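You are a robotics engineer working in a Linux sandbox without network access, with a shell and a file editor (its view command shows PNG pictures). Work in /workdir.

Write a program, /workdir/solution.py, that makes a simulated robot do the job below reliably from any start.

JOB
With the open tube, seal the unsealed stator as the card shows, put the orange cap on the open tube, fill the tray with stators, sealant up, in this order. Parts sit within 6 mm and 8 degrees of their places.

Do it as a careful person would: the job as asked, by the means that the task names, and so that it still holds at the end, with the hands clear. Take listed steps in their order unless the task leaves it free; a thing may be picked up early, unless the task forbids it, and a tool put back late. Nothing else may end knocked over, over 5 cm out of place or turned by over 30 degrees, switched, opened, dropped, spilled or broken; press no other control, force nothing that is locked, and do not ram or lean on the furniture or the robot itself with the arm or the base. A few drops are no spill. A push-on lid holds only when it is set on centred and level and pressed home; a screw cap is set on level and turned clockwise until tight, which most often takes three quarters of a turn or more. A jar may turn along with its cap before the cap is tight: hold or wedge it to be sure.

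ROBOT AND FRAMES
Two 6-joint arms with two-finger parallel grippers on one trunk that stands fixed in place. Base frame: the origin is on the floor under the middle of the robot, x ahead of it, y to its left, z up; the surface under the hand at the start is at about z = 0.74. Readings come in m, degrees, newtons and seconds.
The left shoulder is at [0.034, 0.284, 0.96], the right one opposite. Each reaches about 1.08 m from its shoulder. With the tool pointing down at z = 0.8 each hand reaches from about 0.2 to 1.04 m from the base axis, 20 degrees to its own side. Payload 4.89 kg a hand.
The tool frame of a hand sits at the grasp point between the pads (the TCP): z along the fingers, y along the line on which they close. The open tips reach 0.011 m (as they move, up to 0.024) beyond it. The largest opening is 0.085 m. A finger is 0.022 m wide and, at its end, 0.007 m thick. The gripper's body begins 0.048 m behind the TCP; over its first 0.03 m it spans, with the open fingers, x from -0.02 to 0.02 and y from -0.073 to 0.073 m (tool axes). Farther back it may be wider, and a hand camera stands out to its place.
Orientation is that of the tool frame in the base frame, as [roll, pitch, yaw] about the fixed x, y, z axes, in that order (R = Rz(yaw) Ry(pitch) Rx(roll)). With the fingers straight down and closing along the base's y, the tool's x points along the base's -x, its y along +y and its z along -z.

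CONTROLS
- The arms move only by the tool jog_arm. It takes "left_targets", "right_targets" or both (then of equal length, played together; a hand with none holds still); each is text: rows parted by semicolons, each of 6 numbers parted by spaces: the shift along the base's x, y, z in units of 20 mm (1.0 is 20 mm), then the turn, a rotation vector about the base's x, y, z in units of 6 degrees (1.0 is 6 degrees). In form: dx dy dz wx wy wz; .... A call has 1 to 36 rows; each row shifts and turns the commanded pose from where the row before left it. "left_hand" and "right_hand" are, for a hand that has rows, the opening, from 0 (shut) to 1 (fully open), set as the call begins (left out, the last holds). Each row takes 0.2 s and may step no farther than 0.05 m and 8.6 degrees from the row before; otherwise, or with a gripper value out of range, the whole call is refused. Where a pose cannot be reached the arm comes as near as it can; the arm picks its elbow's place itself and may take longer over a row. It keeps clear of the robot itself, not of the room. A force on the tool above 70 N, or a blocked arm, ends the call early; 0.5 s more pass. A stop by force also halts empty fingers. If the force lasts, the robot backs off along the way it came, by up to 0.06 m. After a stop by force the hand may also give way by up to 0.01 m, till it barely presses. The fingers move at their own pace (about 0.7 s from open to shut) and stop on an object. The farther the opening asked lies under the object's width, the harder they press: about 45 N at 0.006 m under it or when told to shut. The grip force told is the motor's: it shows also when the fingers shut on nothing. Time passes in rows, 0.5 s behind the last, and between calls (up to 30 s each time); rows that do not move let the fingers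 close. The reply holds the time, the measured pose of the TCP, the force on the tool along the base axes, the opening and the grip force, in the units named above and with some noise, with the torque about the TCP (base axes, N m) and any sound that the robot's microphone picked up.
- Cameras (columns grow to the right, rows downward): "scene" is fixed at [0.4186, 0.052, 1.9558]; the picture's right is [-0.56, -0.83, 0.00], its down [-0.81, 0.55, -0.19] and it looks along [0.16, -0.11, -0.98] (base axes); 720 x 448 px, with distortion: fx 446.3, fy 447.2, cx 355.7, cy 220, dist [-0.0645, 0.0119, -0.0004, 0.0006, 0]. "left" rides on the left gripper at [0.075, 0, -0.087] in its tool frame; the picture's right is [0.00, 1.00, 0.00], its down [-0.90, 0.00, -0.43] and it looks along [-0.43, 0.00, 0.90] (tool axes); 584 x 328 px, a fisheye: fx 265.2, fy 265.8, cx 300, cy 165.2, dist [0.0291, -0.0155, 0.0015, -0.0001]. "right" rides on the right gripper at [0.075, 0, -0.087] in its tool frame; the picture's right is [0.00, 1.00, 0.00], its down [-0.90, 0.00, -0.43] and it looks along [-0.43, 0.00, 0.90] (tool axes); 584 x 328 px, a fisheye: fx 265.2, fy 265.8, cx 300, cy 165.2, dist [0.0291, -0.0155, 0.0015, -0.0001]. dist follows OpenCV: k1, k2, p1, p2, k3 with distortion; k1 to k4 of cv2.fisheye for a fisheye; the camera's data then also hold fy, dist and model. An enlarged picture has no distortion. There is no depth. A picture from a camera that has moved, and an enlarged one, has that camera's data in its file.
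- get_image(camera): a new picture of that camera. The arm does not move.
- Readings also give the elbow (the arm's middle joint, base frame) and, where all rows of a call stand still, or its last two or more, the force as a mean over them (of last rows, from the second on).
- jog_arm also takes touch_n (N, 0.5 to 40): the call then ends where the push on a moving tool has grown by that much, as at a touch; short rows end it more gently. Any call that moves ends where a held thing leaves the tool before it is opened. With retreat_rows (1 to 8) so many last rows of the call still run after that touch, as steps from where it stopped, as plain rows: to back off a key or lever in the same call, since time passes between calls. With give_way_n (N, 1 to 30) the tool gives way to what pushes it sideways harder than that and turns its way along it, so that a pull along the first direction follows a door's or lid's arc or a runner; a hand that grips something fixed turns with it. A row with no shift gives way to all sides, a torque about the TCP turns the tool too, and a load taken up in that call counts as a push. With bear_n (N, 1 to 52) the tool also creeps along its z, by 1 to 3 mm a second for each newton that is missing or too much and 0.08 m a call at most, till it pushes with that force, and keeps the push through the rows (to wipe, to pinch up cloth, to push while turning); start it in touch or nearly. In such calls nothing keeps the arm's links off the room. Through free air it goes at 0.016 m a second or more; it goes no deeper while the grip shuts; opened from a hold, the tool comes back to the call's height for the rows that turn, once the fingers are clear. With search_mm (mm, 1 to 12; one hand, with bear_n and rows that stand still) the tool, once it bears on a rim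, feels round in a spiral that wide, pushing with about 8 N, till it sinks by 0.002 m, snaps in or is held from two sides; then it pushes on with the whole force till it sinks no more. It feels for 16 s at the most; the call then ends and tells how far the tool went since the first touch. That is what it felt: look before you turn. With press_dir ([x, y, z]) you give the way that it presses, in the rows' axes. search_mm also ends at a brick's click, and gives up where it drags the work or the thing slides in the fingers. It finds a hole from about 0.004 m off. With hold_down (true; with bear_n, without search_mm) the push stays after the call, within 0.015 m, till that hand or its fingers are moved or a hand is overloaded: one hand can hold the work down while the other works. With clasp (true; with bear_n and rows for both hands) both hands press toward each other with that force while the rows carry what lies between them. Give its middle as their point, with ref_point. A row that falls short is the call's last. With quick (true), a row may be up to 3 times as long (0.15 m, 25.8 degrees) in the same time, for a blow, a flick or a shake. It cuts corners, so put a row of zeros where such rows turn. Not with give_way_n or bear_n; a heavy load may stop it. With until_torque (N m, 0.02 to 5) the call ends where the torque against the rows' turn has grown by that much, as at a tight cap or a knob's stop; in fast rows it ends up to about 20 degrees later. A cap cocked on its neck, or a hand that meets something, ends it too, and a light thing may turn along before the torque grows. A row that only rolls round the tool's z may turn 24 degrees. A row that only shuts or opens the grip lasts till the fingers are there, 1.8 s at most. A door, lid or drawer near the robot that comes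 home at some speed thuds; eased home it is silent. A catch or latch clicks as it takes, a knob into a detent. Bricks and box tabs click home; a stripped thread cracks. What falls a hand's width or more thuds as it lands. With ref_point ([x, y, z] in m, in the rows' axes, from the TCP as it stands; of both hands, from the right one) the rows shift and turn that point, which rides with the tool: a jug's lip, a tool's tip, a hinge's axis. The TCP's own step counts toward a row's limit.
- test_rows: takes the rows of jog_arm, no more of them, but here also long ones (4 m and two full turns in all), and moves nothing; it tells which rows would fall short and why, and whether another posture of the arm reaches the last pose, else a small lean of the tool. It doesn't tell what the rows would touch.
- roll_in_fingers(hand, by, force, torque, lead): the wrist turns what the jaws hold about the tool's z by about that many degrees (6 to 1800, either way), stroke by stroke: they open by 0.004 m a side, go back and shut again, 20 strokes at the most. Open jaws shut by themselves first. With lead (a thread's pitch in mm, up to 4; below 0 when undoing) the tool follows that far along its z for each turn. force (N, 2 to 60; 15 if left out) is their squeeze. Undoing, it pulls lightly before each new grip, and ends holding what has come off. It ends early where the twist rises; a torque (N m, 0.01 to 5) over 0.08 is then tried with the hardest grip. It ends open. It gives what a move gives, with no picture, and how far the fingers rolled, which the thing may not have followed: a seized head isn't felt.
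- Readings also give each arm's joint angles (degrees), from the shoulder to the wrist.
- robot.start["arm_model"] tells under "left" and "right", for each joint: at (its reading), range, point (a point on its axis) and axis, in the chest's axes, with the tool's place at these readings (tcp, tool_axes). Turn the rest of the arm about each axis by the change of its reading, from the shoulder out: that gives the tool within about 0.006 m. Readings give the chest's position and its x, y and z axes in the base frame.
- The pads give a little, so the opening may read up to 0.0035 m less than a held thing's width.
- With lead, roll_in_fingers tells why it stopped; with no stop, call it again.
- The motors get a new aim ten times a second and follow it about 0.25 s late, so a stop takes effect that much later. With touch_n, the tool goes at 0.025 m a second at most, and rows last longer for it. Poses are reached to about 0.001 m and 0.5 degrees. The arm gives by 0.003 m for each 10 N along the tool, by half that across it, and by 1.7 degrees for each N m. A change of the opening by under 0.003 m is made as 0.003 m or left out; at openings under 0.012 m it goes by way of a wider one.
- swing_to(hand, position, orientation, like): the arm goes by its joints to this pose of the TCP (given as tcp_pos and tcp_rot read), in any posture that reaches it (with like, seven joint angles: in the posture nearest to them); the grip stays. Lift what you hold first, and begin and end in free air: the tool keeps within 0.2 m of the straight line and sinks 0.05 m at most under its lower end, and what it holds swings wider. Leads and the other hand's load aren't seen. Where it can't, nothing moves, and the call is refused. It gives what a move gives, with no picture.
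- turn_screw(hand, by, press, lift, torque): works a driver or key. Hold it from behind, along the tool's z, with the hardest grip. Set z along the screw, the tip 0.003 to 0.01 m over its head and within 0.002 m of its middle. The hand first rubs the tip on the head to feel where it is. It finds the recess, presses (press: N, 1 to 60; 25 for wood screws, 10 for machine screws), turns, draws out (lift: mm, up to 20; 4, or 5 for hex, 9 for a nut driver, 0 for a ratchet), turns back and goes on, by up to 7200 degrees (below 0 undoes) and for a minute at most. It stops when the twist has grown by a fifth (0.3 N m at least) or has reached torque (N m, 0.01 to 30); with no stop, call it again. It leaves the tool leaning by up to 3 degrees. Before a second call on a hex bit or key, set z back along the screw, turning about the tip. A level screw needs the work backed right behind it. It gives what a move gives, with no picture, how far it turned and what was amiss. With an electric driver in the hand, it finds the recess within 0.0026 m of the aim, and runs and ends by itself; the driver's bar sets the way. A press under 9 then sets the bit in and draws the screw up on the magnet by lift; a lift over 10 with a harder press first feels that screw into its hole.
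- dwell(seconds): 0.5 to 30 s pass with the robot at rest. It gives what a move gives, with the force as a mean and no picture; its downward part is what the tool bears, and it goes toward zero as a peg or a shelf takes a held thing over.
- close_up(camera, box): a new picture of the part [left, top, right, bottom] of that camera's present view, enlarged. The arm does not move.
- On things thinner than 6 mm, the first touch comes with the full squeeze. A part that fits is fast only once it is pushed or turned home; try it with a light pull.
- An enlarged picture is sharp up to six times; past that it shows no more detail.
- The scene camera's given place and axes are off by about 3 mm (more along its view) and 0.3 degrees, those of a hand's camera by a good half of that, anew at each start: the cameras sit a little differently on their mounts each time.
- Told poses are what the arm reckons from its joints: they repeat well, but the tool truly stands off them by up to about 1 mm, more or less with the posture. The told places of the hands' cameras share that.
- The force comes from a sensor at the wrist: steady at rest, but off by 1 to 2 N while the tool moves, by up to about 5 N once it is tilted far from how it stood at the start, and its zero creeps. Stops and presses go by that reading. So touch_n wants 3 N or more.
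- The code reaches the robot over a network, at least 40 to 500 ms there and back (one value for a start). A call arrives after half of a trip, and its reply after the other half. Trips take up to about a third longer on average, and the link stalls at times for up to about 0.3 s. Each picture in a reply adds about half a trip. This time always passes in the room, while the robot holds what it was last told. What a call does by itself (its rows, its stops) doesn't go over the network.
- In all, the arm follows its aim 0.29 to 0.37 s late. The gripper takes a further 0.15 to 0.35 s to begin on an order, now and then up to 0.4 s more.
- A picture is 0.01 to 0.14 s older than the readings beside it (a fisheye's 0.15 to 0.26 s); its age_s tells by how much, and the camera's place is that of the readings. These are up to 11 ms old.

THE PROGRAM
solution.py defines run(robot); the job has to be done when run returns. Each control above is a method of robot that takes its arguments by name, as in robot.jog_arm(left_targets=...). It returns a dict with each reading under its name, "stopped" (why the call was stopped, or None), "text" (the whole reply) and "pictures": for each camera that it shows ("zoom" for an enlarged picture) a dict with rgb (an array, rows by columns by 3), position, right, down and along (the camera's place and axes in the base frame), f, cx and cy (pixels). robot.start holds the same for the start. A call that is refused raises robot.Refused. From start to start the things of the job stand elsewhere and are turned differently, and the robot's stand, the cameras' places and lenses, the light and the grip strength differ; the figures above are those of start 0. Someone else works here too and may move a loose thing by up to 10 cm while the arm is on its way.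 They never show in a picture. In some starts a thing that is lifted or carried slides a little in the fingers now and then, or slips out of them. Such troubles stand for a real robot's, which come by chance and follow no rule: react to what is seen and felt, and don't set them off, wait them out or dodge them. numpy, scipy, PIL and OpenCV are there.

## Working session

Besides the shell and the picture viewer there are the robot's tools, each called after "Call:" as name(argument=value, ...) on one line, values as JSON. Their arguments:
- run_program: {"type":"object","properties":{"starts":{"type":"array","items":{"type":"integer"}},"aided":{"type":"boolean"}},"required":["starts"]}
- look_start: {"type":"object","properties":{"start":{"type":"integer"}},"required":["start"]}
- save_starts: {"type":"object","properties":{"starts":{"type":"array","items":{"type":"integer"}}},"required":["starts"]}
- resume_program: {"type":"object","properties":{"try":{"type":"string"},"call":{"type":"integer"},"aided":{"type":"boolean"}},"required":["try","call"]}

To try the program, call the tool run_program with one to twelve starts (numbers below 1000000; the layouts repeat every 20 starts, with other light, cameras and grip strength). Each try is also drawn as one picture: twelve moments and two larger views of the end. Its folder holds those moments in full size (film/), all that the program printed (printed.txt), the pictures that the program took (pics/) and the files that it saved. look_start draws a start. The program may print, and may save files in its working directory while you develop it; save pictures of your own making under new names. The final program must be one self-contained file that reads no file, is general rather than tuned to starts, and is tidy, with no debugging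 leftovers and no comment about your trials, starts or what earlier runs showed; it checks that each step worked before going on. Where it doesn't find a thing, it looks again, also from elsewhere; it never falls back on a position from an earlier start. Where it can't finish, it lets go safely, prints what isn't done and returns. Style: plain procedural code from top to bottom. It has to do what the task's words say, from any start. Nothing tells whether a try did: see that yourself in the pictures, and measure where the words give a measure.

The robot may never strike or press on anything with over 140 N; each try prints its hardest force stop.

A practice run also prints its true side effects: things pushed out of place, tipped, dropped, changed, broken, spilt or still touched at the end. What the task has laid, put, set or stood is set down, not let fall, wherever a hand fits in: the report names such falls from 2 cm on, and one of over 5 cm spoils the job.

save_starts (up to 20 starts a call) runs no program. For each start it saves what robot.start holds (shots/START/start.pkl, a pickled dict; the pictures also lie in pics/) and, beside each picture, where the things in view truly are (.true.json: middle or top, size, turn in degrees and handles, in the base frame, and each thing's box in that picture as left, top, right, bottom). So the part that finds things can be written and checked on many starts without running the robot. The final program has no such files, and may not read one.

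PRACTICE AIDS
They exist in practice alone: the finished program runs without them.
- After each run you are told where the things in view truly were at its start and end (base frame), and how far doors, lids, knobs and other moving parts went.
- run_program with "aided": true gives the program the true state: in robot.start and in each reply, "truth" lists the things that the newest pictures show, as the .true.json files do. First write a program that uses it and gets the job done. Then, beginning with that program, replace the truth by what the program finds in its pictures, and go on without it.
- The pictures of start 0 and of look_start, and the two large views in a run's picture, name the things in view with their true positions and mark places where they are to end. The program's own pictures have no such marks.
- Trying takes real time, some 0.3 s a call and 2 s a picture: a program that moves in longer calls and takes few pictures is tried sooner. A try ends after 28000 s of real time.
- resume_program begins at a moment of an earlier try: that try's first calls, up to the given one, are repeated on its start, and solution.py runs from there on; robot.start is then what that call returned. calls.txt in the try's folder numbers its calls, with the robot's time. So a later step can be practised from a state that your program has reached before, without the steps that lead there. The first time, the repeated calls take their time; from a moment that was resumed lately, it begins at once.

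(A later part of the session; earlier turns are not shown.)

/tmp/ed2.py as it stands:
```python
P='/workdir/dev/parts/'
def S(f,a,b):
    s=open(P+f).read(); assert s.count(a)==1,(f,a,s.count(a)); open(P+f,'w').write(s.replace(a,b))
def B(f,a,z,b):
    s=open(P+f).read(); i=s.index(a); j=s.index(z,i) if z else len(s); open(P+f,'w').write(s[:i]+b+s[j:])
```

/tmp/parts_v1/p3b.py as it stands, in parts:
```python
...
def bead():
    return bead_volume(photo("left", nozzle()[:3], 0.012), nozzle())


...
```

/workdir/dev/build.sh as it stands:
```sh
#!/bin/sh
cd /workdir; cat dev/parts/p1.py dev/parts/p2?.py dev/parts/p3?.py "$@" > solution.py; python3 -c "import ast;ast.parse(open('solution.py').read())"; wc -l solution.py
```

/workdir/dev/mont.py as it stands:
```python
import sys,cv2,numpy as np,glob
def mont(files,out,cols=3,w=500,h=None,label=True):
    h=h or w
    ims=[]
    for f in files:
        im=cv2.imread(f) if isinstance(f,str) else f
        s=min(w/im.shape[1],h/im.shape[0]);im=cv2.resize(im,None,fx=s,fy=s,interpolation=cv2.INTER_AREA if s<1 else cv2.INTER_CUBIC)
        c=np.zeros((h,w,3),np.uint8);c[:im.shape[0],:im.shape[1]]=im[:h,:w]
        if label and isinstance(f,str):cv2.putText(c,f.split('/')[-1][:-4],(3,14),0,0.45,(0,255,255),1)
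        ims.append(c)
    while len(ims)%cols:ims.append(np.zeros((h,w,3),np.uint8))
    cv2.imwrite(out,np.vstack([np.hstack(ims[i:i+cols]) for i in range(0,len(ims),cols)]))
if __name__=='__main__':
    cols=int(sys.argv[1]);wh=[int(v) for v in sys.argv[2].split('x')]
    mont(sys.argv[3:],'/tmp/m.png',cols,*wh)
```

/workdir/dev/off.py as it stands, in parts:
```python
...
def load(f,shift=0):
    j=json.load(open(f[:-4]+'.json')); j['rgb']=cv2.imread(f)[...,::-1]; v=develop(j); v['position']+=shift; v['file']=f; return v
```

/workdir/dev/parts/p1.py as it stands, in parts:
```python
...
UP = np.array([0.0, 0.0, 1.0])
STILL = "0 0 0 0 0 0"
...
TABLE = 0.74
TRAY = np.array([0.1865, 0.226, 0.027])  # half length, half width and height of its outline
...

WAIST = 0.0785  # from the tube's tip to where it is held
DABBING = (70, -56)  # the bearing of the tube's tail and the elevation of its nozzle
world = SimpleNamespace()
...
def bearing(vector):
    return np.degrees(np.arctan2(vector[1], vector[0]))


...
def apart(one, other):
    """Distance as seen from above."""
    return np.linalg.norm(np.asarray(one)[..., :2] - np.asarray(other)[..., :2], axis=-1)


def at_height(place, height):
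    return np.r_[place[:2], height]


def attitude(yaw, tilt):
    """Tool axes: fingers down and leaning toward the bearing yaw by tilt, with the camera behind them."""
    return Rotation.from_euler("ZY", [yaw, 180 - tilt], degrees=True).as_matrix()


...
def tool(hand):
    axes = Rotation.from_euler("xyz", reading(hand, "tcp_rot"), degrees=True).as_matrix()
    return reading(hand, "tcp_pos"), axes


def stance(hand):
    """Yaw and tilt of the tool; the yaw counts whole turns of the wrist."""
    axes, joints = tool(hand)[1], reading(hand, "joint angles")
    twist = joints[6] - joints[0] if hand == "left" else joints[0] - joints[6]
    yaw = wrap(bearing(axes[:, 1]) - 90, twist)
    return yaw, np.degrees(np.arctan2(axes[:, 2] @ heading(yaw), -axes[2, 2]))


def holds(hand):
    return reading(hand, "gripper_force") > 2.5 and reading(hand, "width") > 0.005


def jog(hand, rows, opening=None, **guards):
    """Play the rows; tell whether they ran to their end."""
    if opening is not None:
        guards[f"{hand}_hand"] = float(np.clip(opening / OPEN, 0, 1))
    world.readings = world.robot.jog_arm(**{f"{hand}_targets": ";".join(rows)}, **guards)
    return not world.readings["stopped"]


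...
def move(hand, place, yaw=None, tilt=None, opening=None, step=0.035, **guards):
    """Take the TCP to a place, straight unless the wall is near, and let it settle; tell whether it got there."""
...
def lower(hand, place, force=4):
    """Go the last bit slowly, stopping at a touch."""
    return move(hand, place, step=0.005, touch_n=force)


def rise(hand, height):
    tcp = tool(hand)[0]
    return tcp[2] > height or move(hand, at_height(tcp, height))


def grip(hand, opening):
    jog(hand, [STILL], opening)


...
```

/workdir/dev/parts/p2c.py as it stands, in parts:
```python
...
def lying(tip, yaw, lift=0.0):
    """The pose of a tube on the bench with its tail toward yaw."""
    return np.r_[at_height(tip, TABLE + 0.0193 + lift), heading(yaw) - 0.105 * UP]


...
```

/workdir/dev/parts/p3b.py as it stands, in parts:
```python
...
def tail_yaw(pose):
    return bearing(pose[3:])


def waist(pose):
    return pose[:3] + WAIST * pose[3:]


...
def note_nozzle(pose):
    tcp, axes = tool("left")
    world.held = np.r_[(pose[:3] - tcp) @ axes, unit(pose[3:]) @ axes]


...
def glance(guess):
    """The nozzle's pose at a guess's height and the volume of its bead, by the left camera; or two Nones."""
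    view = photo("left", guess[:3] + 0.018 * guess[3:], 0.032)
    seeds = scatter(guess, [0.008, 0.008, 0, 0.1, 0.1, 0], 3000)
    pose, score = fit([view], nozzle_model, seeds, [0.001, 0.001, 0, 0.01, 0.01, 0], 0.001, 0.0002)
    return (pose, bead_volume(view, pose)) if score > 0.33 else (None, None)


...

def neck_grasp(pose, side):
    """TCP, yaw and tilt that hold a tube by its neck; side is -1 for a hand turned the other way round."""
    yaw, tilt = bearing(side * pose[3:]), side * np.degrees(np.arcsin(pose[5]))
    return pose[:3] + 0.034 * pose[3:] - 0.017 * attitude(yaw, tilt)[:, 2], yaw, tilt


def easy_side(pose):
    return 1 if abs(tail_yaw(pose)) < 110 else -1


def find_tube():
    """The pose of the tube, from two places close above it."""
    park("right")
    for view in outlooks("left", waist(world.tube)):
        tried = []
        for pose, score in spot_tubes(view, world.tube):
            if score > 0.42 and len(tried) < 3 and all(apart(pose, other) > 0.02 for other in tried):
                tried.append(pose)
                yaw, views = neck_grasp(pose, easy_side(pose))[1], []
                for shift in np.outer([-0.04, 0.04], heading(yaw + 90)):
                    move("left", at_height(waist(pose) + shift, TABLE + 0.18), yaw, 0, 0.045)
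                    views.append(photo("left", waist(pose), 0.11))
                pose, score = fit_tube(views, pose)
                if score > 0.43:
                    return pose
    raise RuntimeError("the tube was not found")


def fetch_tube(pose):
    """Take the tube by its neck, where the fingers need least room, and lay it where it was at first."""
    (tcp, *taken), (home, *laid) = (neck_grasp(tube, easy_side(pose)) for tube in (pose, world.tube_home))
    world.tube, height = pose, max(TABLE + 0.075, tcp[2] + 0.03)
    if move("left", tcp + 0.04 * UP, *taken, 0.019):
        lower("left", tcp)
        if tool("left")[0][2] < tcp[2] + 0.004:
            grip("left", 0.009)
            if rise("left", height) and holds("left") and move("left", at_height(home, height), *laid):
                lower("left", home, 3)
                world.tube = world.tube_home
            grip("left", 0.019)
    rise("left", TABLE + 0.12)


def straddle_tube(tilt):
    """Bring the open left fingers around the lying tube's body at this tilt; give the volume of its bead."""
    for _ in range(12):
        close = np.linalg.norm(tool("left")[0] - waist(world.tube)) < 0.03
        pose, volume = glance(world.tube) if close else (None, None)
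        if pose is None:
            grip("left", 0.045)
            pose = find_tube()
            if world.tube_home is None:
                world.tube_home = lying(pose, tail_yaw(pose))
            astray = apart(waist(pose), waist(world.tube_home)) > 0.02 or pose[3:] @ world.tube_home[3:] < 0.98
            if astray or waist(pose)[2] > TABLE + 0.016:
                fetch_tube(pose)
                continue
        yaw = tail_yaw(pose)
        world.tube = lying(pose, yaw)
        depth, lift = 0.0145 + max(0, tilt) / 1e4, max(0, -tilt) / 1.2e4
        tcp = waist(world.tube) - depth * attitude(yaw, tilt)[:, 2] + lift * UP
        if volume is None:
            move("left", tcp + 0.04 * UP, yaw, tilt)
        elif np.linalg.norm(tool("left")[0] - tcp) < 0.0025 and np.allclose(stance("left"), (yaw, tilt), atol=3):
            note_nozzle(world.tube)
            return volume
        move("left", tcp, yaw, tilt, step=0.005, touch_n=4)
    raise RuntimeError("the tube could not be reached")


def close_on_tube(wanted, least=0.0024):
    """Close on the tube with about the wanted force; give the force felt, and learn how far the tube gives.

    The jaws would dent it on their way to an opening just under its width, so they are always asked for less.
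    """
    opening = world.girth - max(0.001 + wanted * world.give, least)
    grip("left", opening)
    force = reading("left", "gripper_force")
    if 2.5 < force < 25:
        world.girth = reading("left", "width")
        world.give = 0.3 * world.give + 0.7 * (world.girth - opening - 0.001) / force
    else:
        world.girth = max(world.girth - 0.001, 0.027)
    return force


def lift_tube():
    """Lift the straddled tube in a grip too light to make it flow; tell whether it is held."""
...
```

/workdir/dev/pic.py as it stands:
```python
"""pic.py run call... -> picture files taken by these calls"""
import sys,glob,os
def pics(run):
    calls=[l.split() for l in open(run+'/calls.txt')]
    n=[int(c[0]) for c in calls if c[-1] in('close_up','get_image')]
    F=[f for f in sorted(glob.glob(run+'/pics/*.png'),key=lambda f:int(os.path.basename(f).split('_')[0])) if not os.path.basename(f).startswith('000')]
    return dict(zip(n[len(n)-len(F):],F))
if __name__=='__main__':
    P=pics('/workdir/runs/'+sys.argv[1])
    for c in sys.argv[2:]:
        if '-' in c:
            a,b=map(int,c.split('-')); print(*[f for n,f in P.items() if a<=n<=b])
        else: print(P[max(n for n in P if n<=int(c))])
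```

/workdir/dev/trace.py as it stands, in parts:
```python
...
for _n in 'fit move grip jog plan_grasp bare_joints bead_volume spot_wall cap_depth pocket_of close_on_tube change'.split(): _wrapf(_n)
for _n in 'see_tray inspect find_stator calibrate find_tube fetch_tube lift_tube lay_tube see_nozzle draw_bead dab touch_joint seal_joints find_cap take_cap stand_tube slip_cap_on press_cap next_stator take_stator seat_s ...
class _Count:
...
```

Call:
run_program(starts=[0,2,3,16,17])

```text
start 0: the program ran to its end; ended at 1016 s after 351 calls; force stops 0; side effects: none; picture: runs/049_start0/film.png
truly, at the start (base frame, m): open tube middle [0.429, -0.012, 0.75], turned -92.0 degrees; unsealed stator middle [0.441, -0.189, 0.753], turned -22.0 degrees; taped stator middle [0.517, 0.164, 0.753], turned 3.0 degrees; taped stator middle [0.658, 0.178, 0.753], turned -105.0 degrees; taped stator middle [0.843, 0.174, 0.753], turned 89.0 degrees; taped stator middle [0.452, 0.286, 0.753], turned -117.0 degrees; taped stator middle [0.585, 0.366, 0.753], turned -1.0 degrees; taped stator middle [0.854, 0.331, 0.753], turned 65.0 degrees; taped stator middle [0.455, -0.439, 0.753], turned -119.0 degrees; taped stator middle [0.648, -0.455, 0.753], turned 0.0 degrees; taped stator middle [0.778, -0.485, 0.753], turned -63.0 degrees; taped stator middle [0.442, -0.596, 0.753], turned -85.0 degrees; taped stator middle [0.601, -0.616, 0.753], turned 15.0 degrees; orange cap middle [0.396, -0.318, 0.76], turned -96.0 degrees; batch stator tray middle [0.71, -0.13, 0.758], turned 0.0 degrees
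truly, at the end (base frame, m): open tube middle [0.492, -0.127, 0.75], turned -69.0 degrees; unsealed stator middle [0.442, -0.19, 0.753], turned -22.0 degrees; taped stator middle [0.517, 0.164, 0.753], turned 3.0 degrees; taped stator middle [0.658, 0.178, 0.753], turned -105.0 degrees; taped stator middle [0.843, 0.174, 0.753], turned 89.0 degrees; taped stator middle [0.452, 0.286, 0.753], turned -117.0 degrees; taped stator middle [0.585, 0.366, 0.753], turned -1.0 degrees; taped stator middle [0.854, 0.331, 0.753], turned 65.0 degrees; taped stator middle [0.455, -0.439, 0.753], turned -119.0 degrees; taped stator middle [0.648, -0.455, 0.753], turned 0.0 degrees; taped stator middle [0.778, -0.485, 0.753], turned -63.0 degrees; taped stator middle [0.442, -0.596, 0.753], turned -85.0 degrees; taped stator middle [0.601, -0.616, 0.753], turned 15.0 degrees; yellow plug middle [0.435, 0.53, 0.746], turned 90.0 degrees; green plug middle [0.5, 0.54, 0.746], turned 90.0 degrees; orange cap middle [0.396, -0.318, 0.76], turned -96.0 degrees
(44)uppath (92)up (94)joint (131)path (92)joint FAILED RuntimeError('the tube could not be reached')

start 2: the program ran to its end; ended at 1159 s after 406 calls; force stops 0; side effects: none; picture: runs/049_start2/film.png
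truly, at the start (base frame, m): open tube middle [0.455, 0.099, 0.75], turned -82.0 degrees; unsealed stator middle [0.449, -0.102, 0.753], turned 65.0 degrees; taped stator middle [0.491, 0.265, 0.753], turned 5.0 degrees; taped stator middle [0.603, 0.311, 0.753], turned -101.0 degrees; taped stator middle [0.744, 0.267, 0.753], turned -111.0 degrees; taped stator middle [0.456, 0.432, 0.753], turned 130.0 degrees; taped stator middle [0.672, 0.47, 0.753], turned -30.0 degrees; taped stator middle [0.93, 0.38, 0.753], turned 22.0 degrees; taped stator middle [0.449, -0.309, 0.753], turned -85.0 degrees; taped stator middle [0.607, -0.37, 0.753], turned 26.0 degrees; taped stator middle [0.816, -0.365, 0.753], turned -165.0 degrees; taped stator middle [0.486, -0.439, 0.753], turned 22.0 degrees; taped stator middle [0.624, -0.548, 0.753], turned -73.0 degrees; orange cap middle [0.476, -0.208, 0.76], turned -86.0 degrees; batch stator tray middle [0.71, -0.03, 0.758], turned 0.0 degrees
truly, at the end (base frame, m): open tube middle [0.455, 0.099, 0.75], turned 98.0 degrees; unsealed stator middle [0.45, -0.103, 0.753], turned 64.0 degrees; taped stator middle [0.491, 0.265, 0.753], turned 5.0 degrees; taped stator middle [0.603, 0.311, 0.753], turned -101.0 degrees; taped stator middle [0.744, 0.267, 0.753], turned -111.0 degrees; taped stator middle [0.456, 0.432, 0.753], turned 130.0 degrees; taped stator middle [0.672, 0.47, 0.753], turned -30.0 degrees; taped stator middle [0.93, 0.38, 0.753], turned 22.0 degrees; taped stator middle [0.449, -0.309, 0.753], turned -85.0 degrees; taped stator middle [0.607, -0.37, 0.753], turned 26.0 degrees; taped stator middle [0.816, -0.365, 0.753], turned -165.0 degrees; taped stator middle [0.486, -0.439, 0.753], turned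 22.0 degrees; taped stator middle [0.624, -0.548, 0.753], turned -73.0 degrees; yellow plug middle [0.435, 0.63, 0.746], turned 90.0 degrees; orange cap middle [0.476, -0.208, 0.76], turned -86.0 degrees; green plug middle [0.5, 0.64, 0.746], turned 90.0 degrees
(44)joint (305)path (90)up (94)path (88)uppath (90)station (43)uppath (90)joint (90)station ok

start 3: the program ran to its end; ended at 973 s after 334 calls; force stops 0; side effects: none; picture: runs/049_start3/film.png
truly, at the start (base frame, m): open tube middle [0.496, 0.051, 0.75], turned -80.0 degrees; unsealed stator middle [0.487, -0.155, 0.753], turned -94.0 degrees; taped stator middle [0.517, 0.279, 0.753], turned 64.0 degrees; taped stator middle [0.644, 0.216, 0.753], turned -84.0 degrees; taped stator middle [0.906, 0.233, 0.753], turned 61.0 degrees; taped stator middle [0.615, 0.486, 0.753], turned -20.0 degrees; taped stator middle [0.662, 0.336, 0.753], turned -40.0 degrees; taped stator middle [0.855, 0.406, 0.753], turned 88.0 degrees; taped stator middle [0.625, -0.418, 0.753], turned 130.0 degrees; taped stator middle [0.811, -0.385, 0.753], turned 104.0 degrees; taped stator middle [0.838, -0.536, 0.753], turned -93.0 degrees; taped stator middle [0.495, -0.599, 0.753], turned -95.0 degrees; taped stator middle [0.668, -0.544, 0.753], turned -112.0 degrees; orange cap middle [0.525, -0.256, 0.76], turned -84.0 degrees; batch stator tray middle [0.76, -0.08, 0.758], turned 0.0 degrees
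truly, at the end (base frame, m): open tube middle [0.497, 0.053, 0.75], turned -81.0 degrees; unsealed stator middle [0.487, -0.156, 0.753], turned -95.0 degrees; taped stator middle [0.517, 0.279, 0.753], turned 64.0 degrees; taped stator middle [0.644, 0.216, 0.753], turned -84.0 degrees; taped stator middle [0.906, 0.233, 0.753], turned 61.0 degrees; taped stator middle [0.615, 0.486, 0.753], turned -20.0 degrees; taped stator middle [0.662, 0.336, 0.753], turned -40.0 degrees; taped stator middle [0.855, 0.406, 0.753], turned 88.0 degrees; taped stator middle [0.625, -0.418, 0.753], turned 130.0 degrees; taped stator middle [0.811, -0.385, 0.753], turned 104.0 degrees; taped stator middle [0.838, -0.536, 0.753], turned -93.0 degrees; taped stator middle [0.495, -0.599, 0.753], turned -95.0 degrees; taped stator middle [0.668, -0.544, 0.753], turned -112.0 degrees; yellow plug middle [0.485, 0.58, 0.746], turned 90.0 degrees; green plug middle [0.55, 0.59, 0.746], turned 90.0 degrees; orange cap middle [0.525, -0.256, 0.76], turned -84.0 degrees
(45)station (93)joint (91)path (93)path (93)up (96)joint (93)uppath (45)uppath (93)station ok

start 16: the program ran to its end; ended at 312 s after 135 calls; force stops 0; side effects: none; picture: runs/049_start16/film.png
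truly, at the start (base frame, m): open tube middle [0.431, 0.009, 0.75], turned -88.0 degrees; unsealed stator middle [0.392, -0.171, 0.753], turned 87.0 degrees; taped stator middle [0.404, 0.177, 0.753], turned 107.0 degrees; taped stator middle [0.608, 0.188, 0.753], turned -145.0 degrees; taped stator middle [0.811, 0.195, 0.753], turned 154.0 degrees; taped stator middle [0.408, 0.346, 0.753], turned -159.0 degrees; taped stator middle [0.567, 0.338, 0.753], turned -91.0 degrees; taped stator middle [0.676, 0.37, 0.753], turned 154.0 degrees; taped stator middle [0.453, -0.438, 0.753], turned -174.0 degrees; taped stator middle [0.585, -0.456, 0.753], turned 98.0 degrees; taped stator middle [0.727, -0.485, 0.753], turned 89.0 degrees; taped stator middle [0.396, -0.592, 0.753], turned -42.0 degrees; taped stator middle [0.585, -0.59, 0.753], turned -150.0 degrees; orange cap middle [0.42, -0.298, 0.76], turned -92.0 degrees; batch stator tray middle [0.66, -0.13, 0.758], turned 0.0 degrees
truly, at the end (base frame, m): open tube middle [0.441, 0.026, 0.75], turned -97.0 degrees; unsealed stator middle [0.392, -0.171, 0.753], turned 87.0 degrees; taped stator middle [0.404, 0.177, 0.753], turned 107.0 degrees; taped stator middle [0.608, 0.188, 0.753], turned -145.0 degrees; taped stator middle [0.811, 0.195, 0.753], turned 154.0 degrees; taped stator middle [0.408, 0.346, 0.753], turned -159.0 degrees; taped stator middle [0.567, 0.338, 0.753], turned -91.0 degrees; taped stator middle [0.676, 0.37, 0.753], turned 154.0 degrees; taped stator middle [0.453, -0.438, 0.753], turned -174.0 degrees; taped stator middle [0.585, -0.456, 0.753], turned 98.0 degrees; taped stator middle [0.727, -0.485, 0.753], turned 89.0 degrees; taped stator middle [0.396, -0.592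, 0.753], turned -42.0 degrees; taped stator middle [0.585, -0.59, 0.753], turned -150.0 degrees; yellow plug middle [0.385, 0.53, 0.746], turned 90.0 degrees; green plug middle [0.45, 0.54, 0.746], turned 90.0 degrees; white plug middle [0.515, 0.53, 0.746], turned 90.0 degrees
(42)uppath (89)path (42)path FAILED RuntimeError('the tube could not be reached')

start 17: the program ran to its end; ended at 989 s after 351 calls; force stops 0; side effects: none; picture: runs/049_start17/film.png
truly, at the start (base frame, m): open tube middle [0.437, 0.172, 0.75], turned -84.0 degrees; unsealed stator middle [0.436, 0.004, 0.753], turned -18.0 degrees; taped stator middle [0.451, 0.345, 0.753], turned 137.0 degrees; taped stator middle [0.658, 0.316, 0.753], turned -82.0 degrees; taped stator middle [0.848, 0.336, 0.753], turned -28.0 degrees; taped stator middle [0.454, 0.496, 0.753], turned -71.0 degrees; taped stator middle [0.614, 0.478, 0.753], turned -30.0 degrees; taped stator middle [0.737, 0.521, 0.753], turned 76.0 degrees; taped stator middle [0.758, -0.31, 0.753], turned 52.0 degrees; taped stator middle [0.606, -0.294, 0.753], turned -56.0 degrees; taped stator middle [0.596, -0.465, 0.753], turned 108.0 degrees; taped stator middle [0.484, -0.476, 0.753], turned -173.0 degrees; taped stator middle [0.455, -0.233, 0.753], turned -102.0 degrees; orange cap middle [0.448, -0.135, 0.76], turned -88.0 degrees; batch stator tray middle [0.71, 0.02, 0.758], turned 0.0 degrees
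truly, at the end (base frame, m): open tube middle [0.435, 0.173, 0.75], turned 96.0 degrees; unsealed stator middle [0.435, 0.001, 0.753], turned -19.0 degrees; taped stator middle [0.451, 0.345, 0.753], turned 137.0 degrees; taped stator middle [0.658, 0.316, 0.753], turned -82.0 degrees; taped stator middle [0.848, 0.336, 0.753], turned -28.0 degrees; taped stator middle [0.454, 0.496, 0.753], turned -71.0 degrees; taped stator middle [0.614, 0.478, 0.753], turned -30.0 degrees; taped stator middle [0.737, 0.521, 0.753], turned 76.0 degrees; taped stator middle [0.758, -0.31, 0.753], turned 52.0 degrees; taped stator middle [0.606, -0.294, 0.753], turned -56.0 degrees; taped stator middle [0.596, -0.465, 0.753], turned 108.0 degrees; taped stator middle [0.484, -0.476, 0.753], turned -173.0 degrees; taped stator middle [0.455, -0.233, 0.753], turned -102.0 degrees; orange cap middle [0.448, -0.135, 0.76], turned -88.0 degrees; yellow plug middle [0.435, 0.68, 0.746], turned 90.0 degrees; green plug middle [0.5, 0.69, 0.746], turned 90.0 degrees
(44)station (91)station (86)joint (91)path (90)joint (90)up (94)uppath (88)path (91)uppath ok
```

```bash
cd /workdir; for k in 16 0; do echo == $k; tac runs/049_start$k/log.txt | awk '{print} /DROP/{exit}' | tac | grep -v "fit tube_model\|move r\|grip l" | cut -c1-150 | sed -n '5,32p'; done; grep -n "NOTE\|< find_tube" runs/049_start2/log.txt | cut -c1-110 | sed -n 2,14p; python3 dev/mont.py 2 600x600 $(python3 dev/pic.py 049_start0 330) $(python3 dev/pic.py 049_start16 130)
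```

```text
== 16
 259.2 #102  move l [0.4395 0.0042 0.86  ] [ 83. -18.] err [-0.4  0.3 -0.2] F[ 1.1  0.8 -0.1] w0.0455 g0.0
 262.7 #103  move l [0.52   0.0031 1.0595] [ -0. -25.] err [-0.4  0.3 -0.8] F[-0.4 -1.4 -0.5] w0.0455 g0.1
 282.7 #105  move l [0.479  0.0115 0.92  ] [83. -0.] err [ 0.5 -0.8  0.3] F[-0.5  0.6  0.5] w0.0455 g0.0
 284.5 #107  move l [0.3995 0.0207 0.92  ] [83. -0.] err [ 0.2  0.7 -0.6] F[-0.4  0.  -0.1] w0.0455 g0.0
 284.5 #108 < find_tube [ 0.431  -0.0585  0.7576  0.1236  0.9862 -0.11  ]
 287.8 #109 move l [0.4419 0.0286 0.8055] [ 83. -40.] err [-0.1 -0.6  0.5] F[2.8 0.9 0.5] w0.0455 g0.1
 290.4 #110 NOTE ['stopped in row 10 (left hand): the force on the tool changed by as much as was asked; the commanded pose now l']
 290.4 #110 move l [0.4419 0.0286 0.7655] [ 83. -40.] err [ 0.1 -0.2  5.4] F[3.6 0.8 0.6] w0.0455 g0.0 FAIL
 290.4 #111 fit nozzle_model ([ 0.4308 -0.0601  0.7593  0.1198  0.9879 -0.0987],0.6733)
 290.4 #111 < bead_volume 21.32
 291.7 #112 NOTE ['stopped in row 3 (left hand): the force on the tool changed by as much as was asked; the commanded pose now li']
 291.7 #112 move l [0.4414 0.0271 0.7655] [ 83. -40.] err [0.4 1.2 5.4] F[ 3.7  0.4 -0.5] w0.0455 g0.0 FAIL
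 291.7 #113 fit nozzle_model ([ 0.4308 -0.0601  0.7593  0.1194  0.9869 -0.1087],0.6781)
 291.7 #113 < bead_volume 22.84
 292.9 #114 NOTE ['stopped in row 2 (left hand): the force on the tool changed by as much as was asked; the commanded pose now li']
 292.9 #114 move l [0.4414 0.0271 0.7655] [ 83. -40.] err [0.4 1.2 5.2] F[3.5 0.8 0.2] w0.0455 g0.1 FAIL
 292.9 #115 fit nozzle_model ([ 0.4308 -0.0603  0.7593  0.1217  0.9852 -0.1207],0.6795)
 292.9 #115 < bead_volume 21.32
 294.2 #116 NOTE ['stopped in row 3 (left hand): the force on the tool changed by as much as was asked; the commanded pose now li']
 294.2 #116 move l [0.4415 0.0268 0.7655] [ 83. -40.] err [0.5 1.4 5.4] F[3.3 1.  0.2] w0.0455 g0.1 FAIL
 294.2 #117 fit nozzle_model ([ 0.4308 -0.0602  0.7593  0.1195  0.9868 -0.1091],0.6779)
 294.2 #117 < bead_volume 21.32
 295.4 #118 NOTE ['stopped in row 2 (left hand): the force on the tool changed by as much as was asked; the commanded pose now li']
 295.4 #118 move l [0.4414 0.027  0.7655] [ 83. -40.] err [0.7 1.1 5.4] F[3.9 0.9 0.9] w0.0455 g0.2 FAIL
 295.4 #119 fit nozzle_model ([ 0.4309 -0.06    0.7593  0.1181  0.9874 -0.1051],0.6761)
 295.4 #119 < bead_volume 22.84
 296.7 #120 NOTE ['stopped in row 3 (left hand): the force on the tool changed by as much as was asked; the commanded pose now li']
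 296.7 #120 move l [0.4413 0.0272 0.7655] [ 83. -40.] err [0.7 1.  5.2] F[3.6 0.8 0.4] w0.0455 g0.1 FAIL
== 0
 579.6 #211  move l [ 0.5477 -0.1     1.0595] [  0. -25.] err [ 0.3  0.6 -0.2] F[-1.5  1.1 -1.1] w0.0456 g0.0
 599.7 #213  move l [ 0.4572 -0.1507  0.92  ] [-68.   0.] err [-0.8 -0.7 -0.1] F[0.5 0.2 0.1] w0.0456 g0.1
 601.8 #215  move l [ 0.5316 -0.1213  0.92  ] [-69.   0.] err [ 0.5  0.  -0.5] F[0.  0.3 0.2] w0.0456 g0.1
 601.8 #216 < find_tube [ 0.5238 -0.2086  0.7581 -0.3638  0.925  -0.1099]
 601.8 #216 > fetch_tube ([ 0.5238 -0.2086  0.7581 -0.3638  0.925  -0.1099])
 605.1 #217  move l [ 0.5108 -0.1754  0.8113] [-68.   6.] err [-0.3  0.2  0.1] F[1.4 0.  0.1] w0.0183 g0.1
 606.9 #218  NOTE ['stopped in row 6 (left hand): the force on the tool changed by as much as was asked; the commanded pose now li']
 606.9 #218  move l [ 0.5108 -0.1754  0.7713] [-68.   6.] err [ 0.2 -0.2 26.1] F[ 1.  -0.4 -0.4] w0.0183 g0.1 FAIL
 608.6 #219  move l [ 0.511  -0.1756  0.86  ] [-68.   6.] err [ 0.1 -0.1  0.4] F[ 1.9 -0.7  0. ] w0.0183 g0.1
 608.6 #219 < fetch_tube None
 610.2 #220 > find_tube ()
 615.1 #222  move l [ 0.5702 -0.0947  1.0595] [ -0. -25.] err [-0.1  0.6  0.2] F[-1.8  1.1 -1.4] w0.0456 g0.1
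 635.2 #224  move l [ 0.4572 -0.1512  0.92  ] [-68.  -0.] err [-0.6  0.2  0.7] F[0.7 0.7 0.5] w0.0456 g0.1
 637.3 #226  move l [ 0.5315 -0.1215  0.92  ] [-68.   0.] err [ 0.1  0.  -0.5] F[-0.1 -0.6  0.3] w0.0456 g0.1
 637.3 #227 < find_tube [ 0.5238 -0.2088  0.7574 -0.3642  0.9248 -0.1098]
 637.3 #227 > fetch_tube ([ 0.5238 -0.2088  0.7574 -0.3642  0.9248 -0.1098])
 640.5 #228  move l [ 0.5107 -0.1756  0.8105] [-69.   6.] err [0.2 0.2 0.1] F[ 1.2 -0.7 -0.6] w0.0183 g0.1
 642.4 #229  NOTE ['stopped in row 6 (left hand): the force on the tool changed by as much as was asked; the commanded pose now li']
 642.4 #229  move l [ 0.5107 -0.1756  0.7705] [-69.   6.] err [ 0.6 -0.2 22.6] F[ 1.1 -0.3  0.1] w0.0183 g0.0 FAIL
 644.1 #230  move l [ 0.5113 -0.1758  0.86  ] [-68.   6.] err [ 0.  -0.1  1. ] F[ 1.4 -0.4 -0.4] w0.0183 g0.1
 644.1 #230 < fetch_tube None
 645.5 #231 > find_tube ()
 650.4 #233  move l [ 0.5701 -0.0947  1.0595] [ -0. -25.] err [-0.8 -0.1 -0.9] F[-1.4  1.4 -0.6] w0.0456 g0.0
 669.1 #235  move l [ 0.4574 -0.1514  0.92  ] [-69.  -0.] err [-0.6  0.5  0.4] F[0.5 0.1 0.4] w0.0456 g0.1
 671.5 #237  move l [ 0.5318 -0.122   0.92  ] [-68.   0.] err [ 0.4 -0.2  0.2] F[0.4 0.2 0.3] w0.0456 g0.0
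 671.5 #238 < find_tube [ 0.5237 -0.2086  0.7581 -0.3634  0.925  -0.1112]
 671.5 #238 > fetch_tube ([ 0.5237 -0.2086  0.7581 -0.3634  0.925  -0.1112])
 674.7 #239  move l [ 0.5107 -0.1754  0.8112] [-68.   6.] err [-0.6  0.6 -0.1] F[ 1.2 -0.8  0.4] w0.0183 g0.1
128: 134.5 #49 < find_tube [ 0.4764 -0.0924  0.7623  0.1104  0.9862 -0.1237]
131: 139.8 #51  NOTE ['stopped in row 8 (left hand): the force on the tool changed by as much as was asked; th
169: 172.1 #61 < find_tube [ 0.4766 -0.092   0.7609  0.1096  0.9876 -0.1128]
172: 177.3 #63  NOTE ['stopped in row 7 (left hand): the force on the tool changed by as much as was asked; th
210: 207.6 #73 < find_tube [ 0.4763 -0.0919  0.7605  0.1112  0.9878 -0.1088]
213: 212.9 #75  NOTE ['stopped in row 8 (left hand): the force on the tool changed by as much as was asked; th
251: 243.4 #85 < find_tube [ 0.4755 -0.092   0.762   0.1192  0.9858 -0.1186]
254: 248.7 #87  NOTE ['stopped in row 8 (left hand): the force on the tool changed by as much as was asked; th
291: 279.1 #96 < find_tube [ 0.4754 -0.0918  0.7611  0.1192  0.9862 -0.1149]
294: 284.4 #98  NOTE ['stopped in row 8 (left hand): the force on the tool changed by as much as was asked; th
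332: 316.1 #108 < find_tube [ 0.4753 -0.0914  0.7611  0.1203  0.9866 -0.1103]
335: 321.6 #110  NOTE ['stopped in row 8 (left hand): the force on the tool changed by as much as was asked; t
372: 350.6 #119 < find_tube [ 0.4758 -0.0906  0.7563  0.1189  0.9889 -0.0892]
```

View /tmp/m.png

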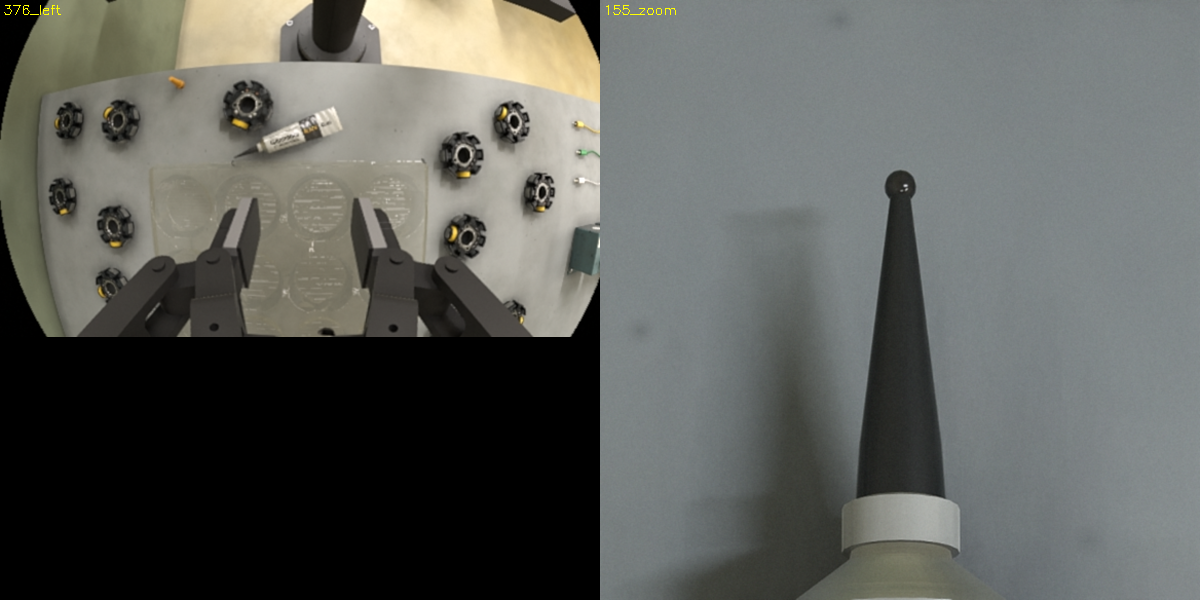

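```bash
cd /workdir; cat > /tmp/e.py <<'EOF'
exec(open('/tmp/ed2.py').read())
S('p1.py','''    jog(hand, [STILL], opening)
''','''    """Set the opening; tell whether something is held."""
    jog(hand, [STILL], opening)
    return holds(hand)
''')
S('p1.py','''WAIST = 0.0785  # from the tube's tip to where it is held''','''NECK, WAIST = 0.034, 0.0785  # from the tube's tip to where it may be held''')
B('p3b.py','def neck_grasp','def easy_side','''def square_grasp(pose, run, side):
    """TCP, yaw and tilt that hold a tube so far from its tip; side is -1 for a hand turned the other way round."""
    yaw, tilt = bearing(side * pose[3:]), side * np.degrees(np.arcsin(pose[5]))
    return pose[:3] + run * pose[3:] - 0.0165 * attitude(yaw, tilt)[:, 2], yaw, tilt


''')
S('p3b.py','neck_grasp(pose, easy_side(pose))[1]','bearing(easy_side(pose) * pose[3:])')
B('p3b.py','def fetch_tube','def close_on_tube','''def fetch_tube(pose):
    """Take the tube from wherever it has fallen, by its neck or else its body, and lay it where it was at first."""
    world.tube = pose
    for run, opening in ((NECK, 0.019), (WAIST, 0.037)):
        (tcp, *taken), (home, *laid) = (square_grasp(tube, run, easy_side(pose)) for tube in (pose, world.tube_home))
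        height = max(TABLE + 0.075, tcp[2] + 0.04)
        if move("left", at_height(tcp, height), *taken, opening):
            lower("left", tcp)
        if np.linalg.norm(tool("left")[0] - tcp) < 0.004:
            held = grip("left", 0.009) if run == NECK else lift_tube()
            if held and rise("left", height) and move("left", at_height(home, height), *laid):
                lower("left", home, 3)
                world.tube = world.tube_home
            grip("left", opening)
            break
        rise("left", height)
    rise("left", TABLE + 0.12)


def locate_tube(hemmed):
    """The pose of the tube lying free at its place; it is fetched there first if it is not."""
    for _ in range(8):
        pose = find_tube()
        if world.tube_home is None:
            world.tube_home = lying(pose, tail_yaw(pose))
            world.tube_home[0] -= max(0, waist(pose)[0] - (world.tray[0] - TRAY[0] - 0.05))
        astray = apart(waist(pose), waist(world.tube_home)) > 0.02 or pose[3:] @ world.tube_home[3:] < 0.98
        if not (hemmed or astray or waist(pose)[2] > TABLE + 0.016):
            return pose
        fetch_tube(pose)
        hemmed = False
    raise RuntimeError("the tube could not be fetched")


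def straddle_tube(tilt):
    """Bring the open left fingers around the lying tube's body at this tilt; give the volume of its bead."""
    bumps = 0
    for _ in range(12):
        close = bumps < 2 and np.linalg.norm(tool("left")[0] - waist(world.tube)) < 0.03
        pose, volume = glance(world.tube) if close else (None, None)
        if pose is None:
            grip("left", 0.042)
            pose, bumps = locate_tube(bumps == 2), 0
        yaw = tail_yaw(pose)
        world.tube = lying(pose, yaw)
        depth, lift = 0.0145 + max(0, tilt) / 1e4, max(0, -tilt) / 1.2e4
        tcp = waist(world.tube) - depth * attitude(yaw, tilt)[:, 2] + lift * UP
        if volume is None:
            move("left", tcp + 0.04 * UP, yaw, tilt)
        elif np.linalg.norm(tool("left")[0] - tcp) < 0.0025 and np.allclose(stance("left"), (yaw, tilt), atol=3):
            note_nozzle(world.tube)
            return volume
        move("left", tcp, yaw, tilt, step=0.005, touch_n=4)
        bumps += tool("left")[0][2] > tcp[2] + 0.0025
    raise RuntimeError("the tube could not be reached")


''')
s=open(P+'p3b.py').read().replace('yaw, 0, 0.045)','yaw, 0, 0.042)').replace('grip("left", 0.045)','grip("left", 0.042)'); open(P+'p3b.py','w').write(s)
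EOF
python3 /tmp/e.py; sed -i 's/find_tube fetch_tube/find_tube locate_tube fetch_tube/' dev/trace.py; grep -n "0.04[25])" dev/parts/p3b.py; grep -h "tray middle" -o runs/*/printed.txt | head -1; python3 - <<'EOF'
import json,glob
for k in range(20):
    T={}
    for f in glob.glob(f'/workdir/shots/{k}/pics/*scene.true.json'):
        j=json.load(open(f)); j=j if isinstance(j,list) else j.get('things',j)
        for t in j: T[t.get('name')]=t
    try: print(k,[round(T[n]['middle'][0]-T['batch stator tray']['middle'][0],3) for n in('open tube','unsealed stator','orange cap')],end='; ')
    except Exception as e: print(k,'?',list(T)[:3],end='; ')
EOF
```

```text
76:                    move("left", at_height(waist(pose) + shift, TABLE + 0.18), yaw, 0, 0.042)
125:            grip("left", 0.042)
172:    grip("left", 0.042)
212:    found, score = flat_fit(photo("right", hub(stator), 0.045), witnessed)
228:    sightings = [flat_fit(photo(hand, hub(stator), 0.045), stator) for hand in BASES]
0 ? ['open tube', 'unsealed stator', 'taped stator']; 1 ? ['open tube', 'unsealed stator', 'taped stator']; 2 ? ['open tube', 'unsealed stator', 'taped stator']; 3 ? ['open tube', 'unsealed stator', 'taped stator']; 4 ? ['open tube', 'unsealed stator', 'taped stator']; 5 ? ['open tube', 'unsealed stator', 'taped stator']; 6 ? ['open tube', 'unsealed stator', 'taped stator']; 7 ? ['open tube', 'unsealed stator', 'taped stator']; 8 ? ['open tube', 'unsealed stator', 'taped stator']; 9 ? ['open tube', 'unsealed stator', 'taped stator']; 10 ? ['open tube', 'unsealed stator', 'taped stator']; 11 ? ['open tube', 'unsealed stator', 'taped stator']; 12 ? ['open tube', 'unsealed stator', 'taped stator']; 13 ? ['open tube', 'unsealed stator', 'taped stator']; 14 ? ['open tube', 'unsealed stator', 'taped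 stator']; 15 ? ['open tube', 'unsealed stator', 'taped stator']; 16 ? ['open tube', 'unsealed stator', 'taped stator']; 17 ? ['open tube', 'unsealed stator', 'taped stator']; 18 ? ['open tube', 'unsealed stator', 'taped stator']; 19 ? ['open tube', 'unsealed stator', 'taped stator']; 
```

```bash
cd /workdir; dev/build.sh dev/trace.py; cp -r dev/parts dev/parts_050
```

```text
1231 solution.py
```

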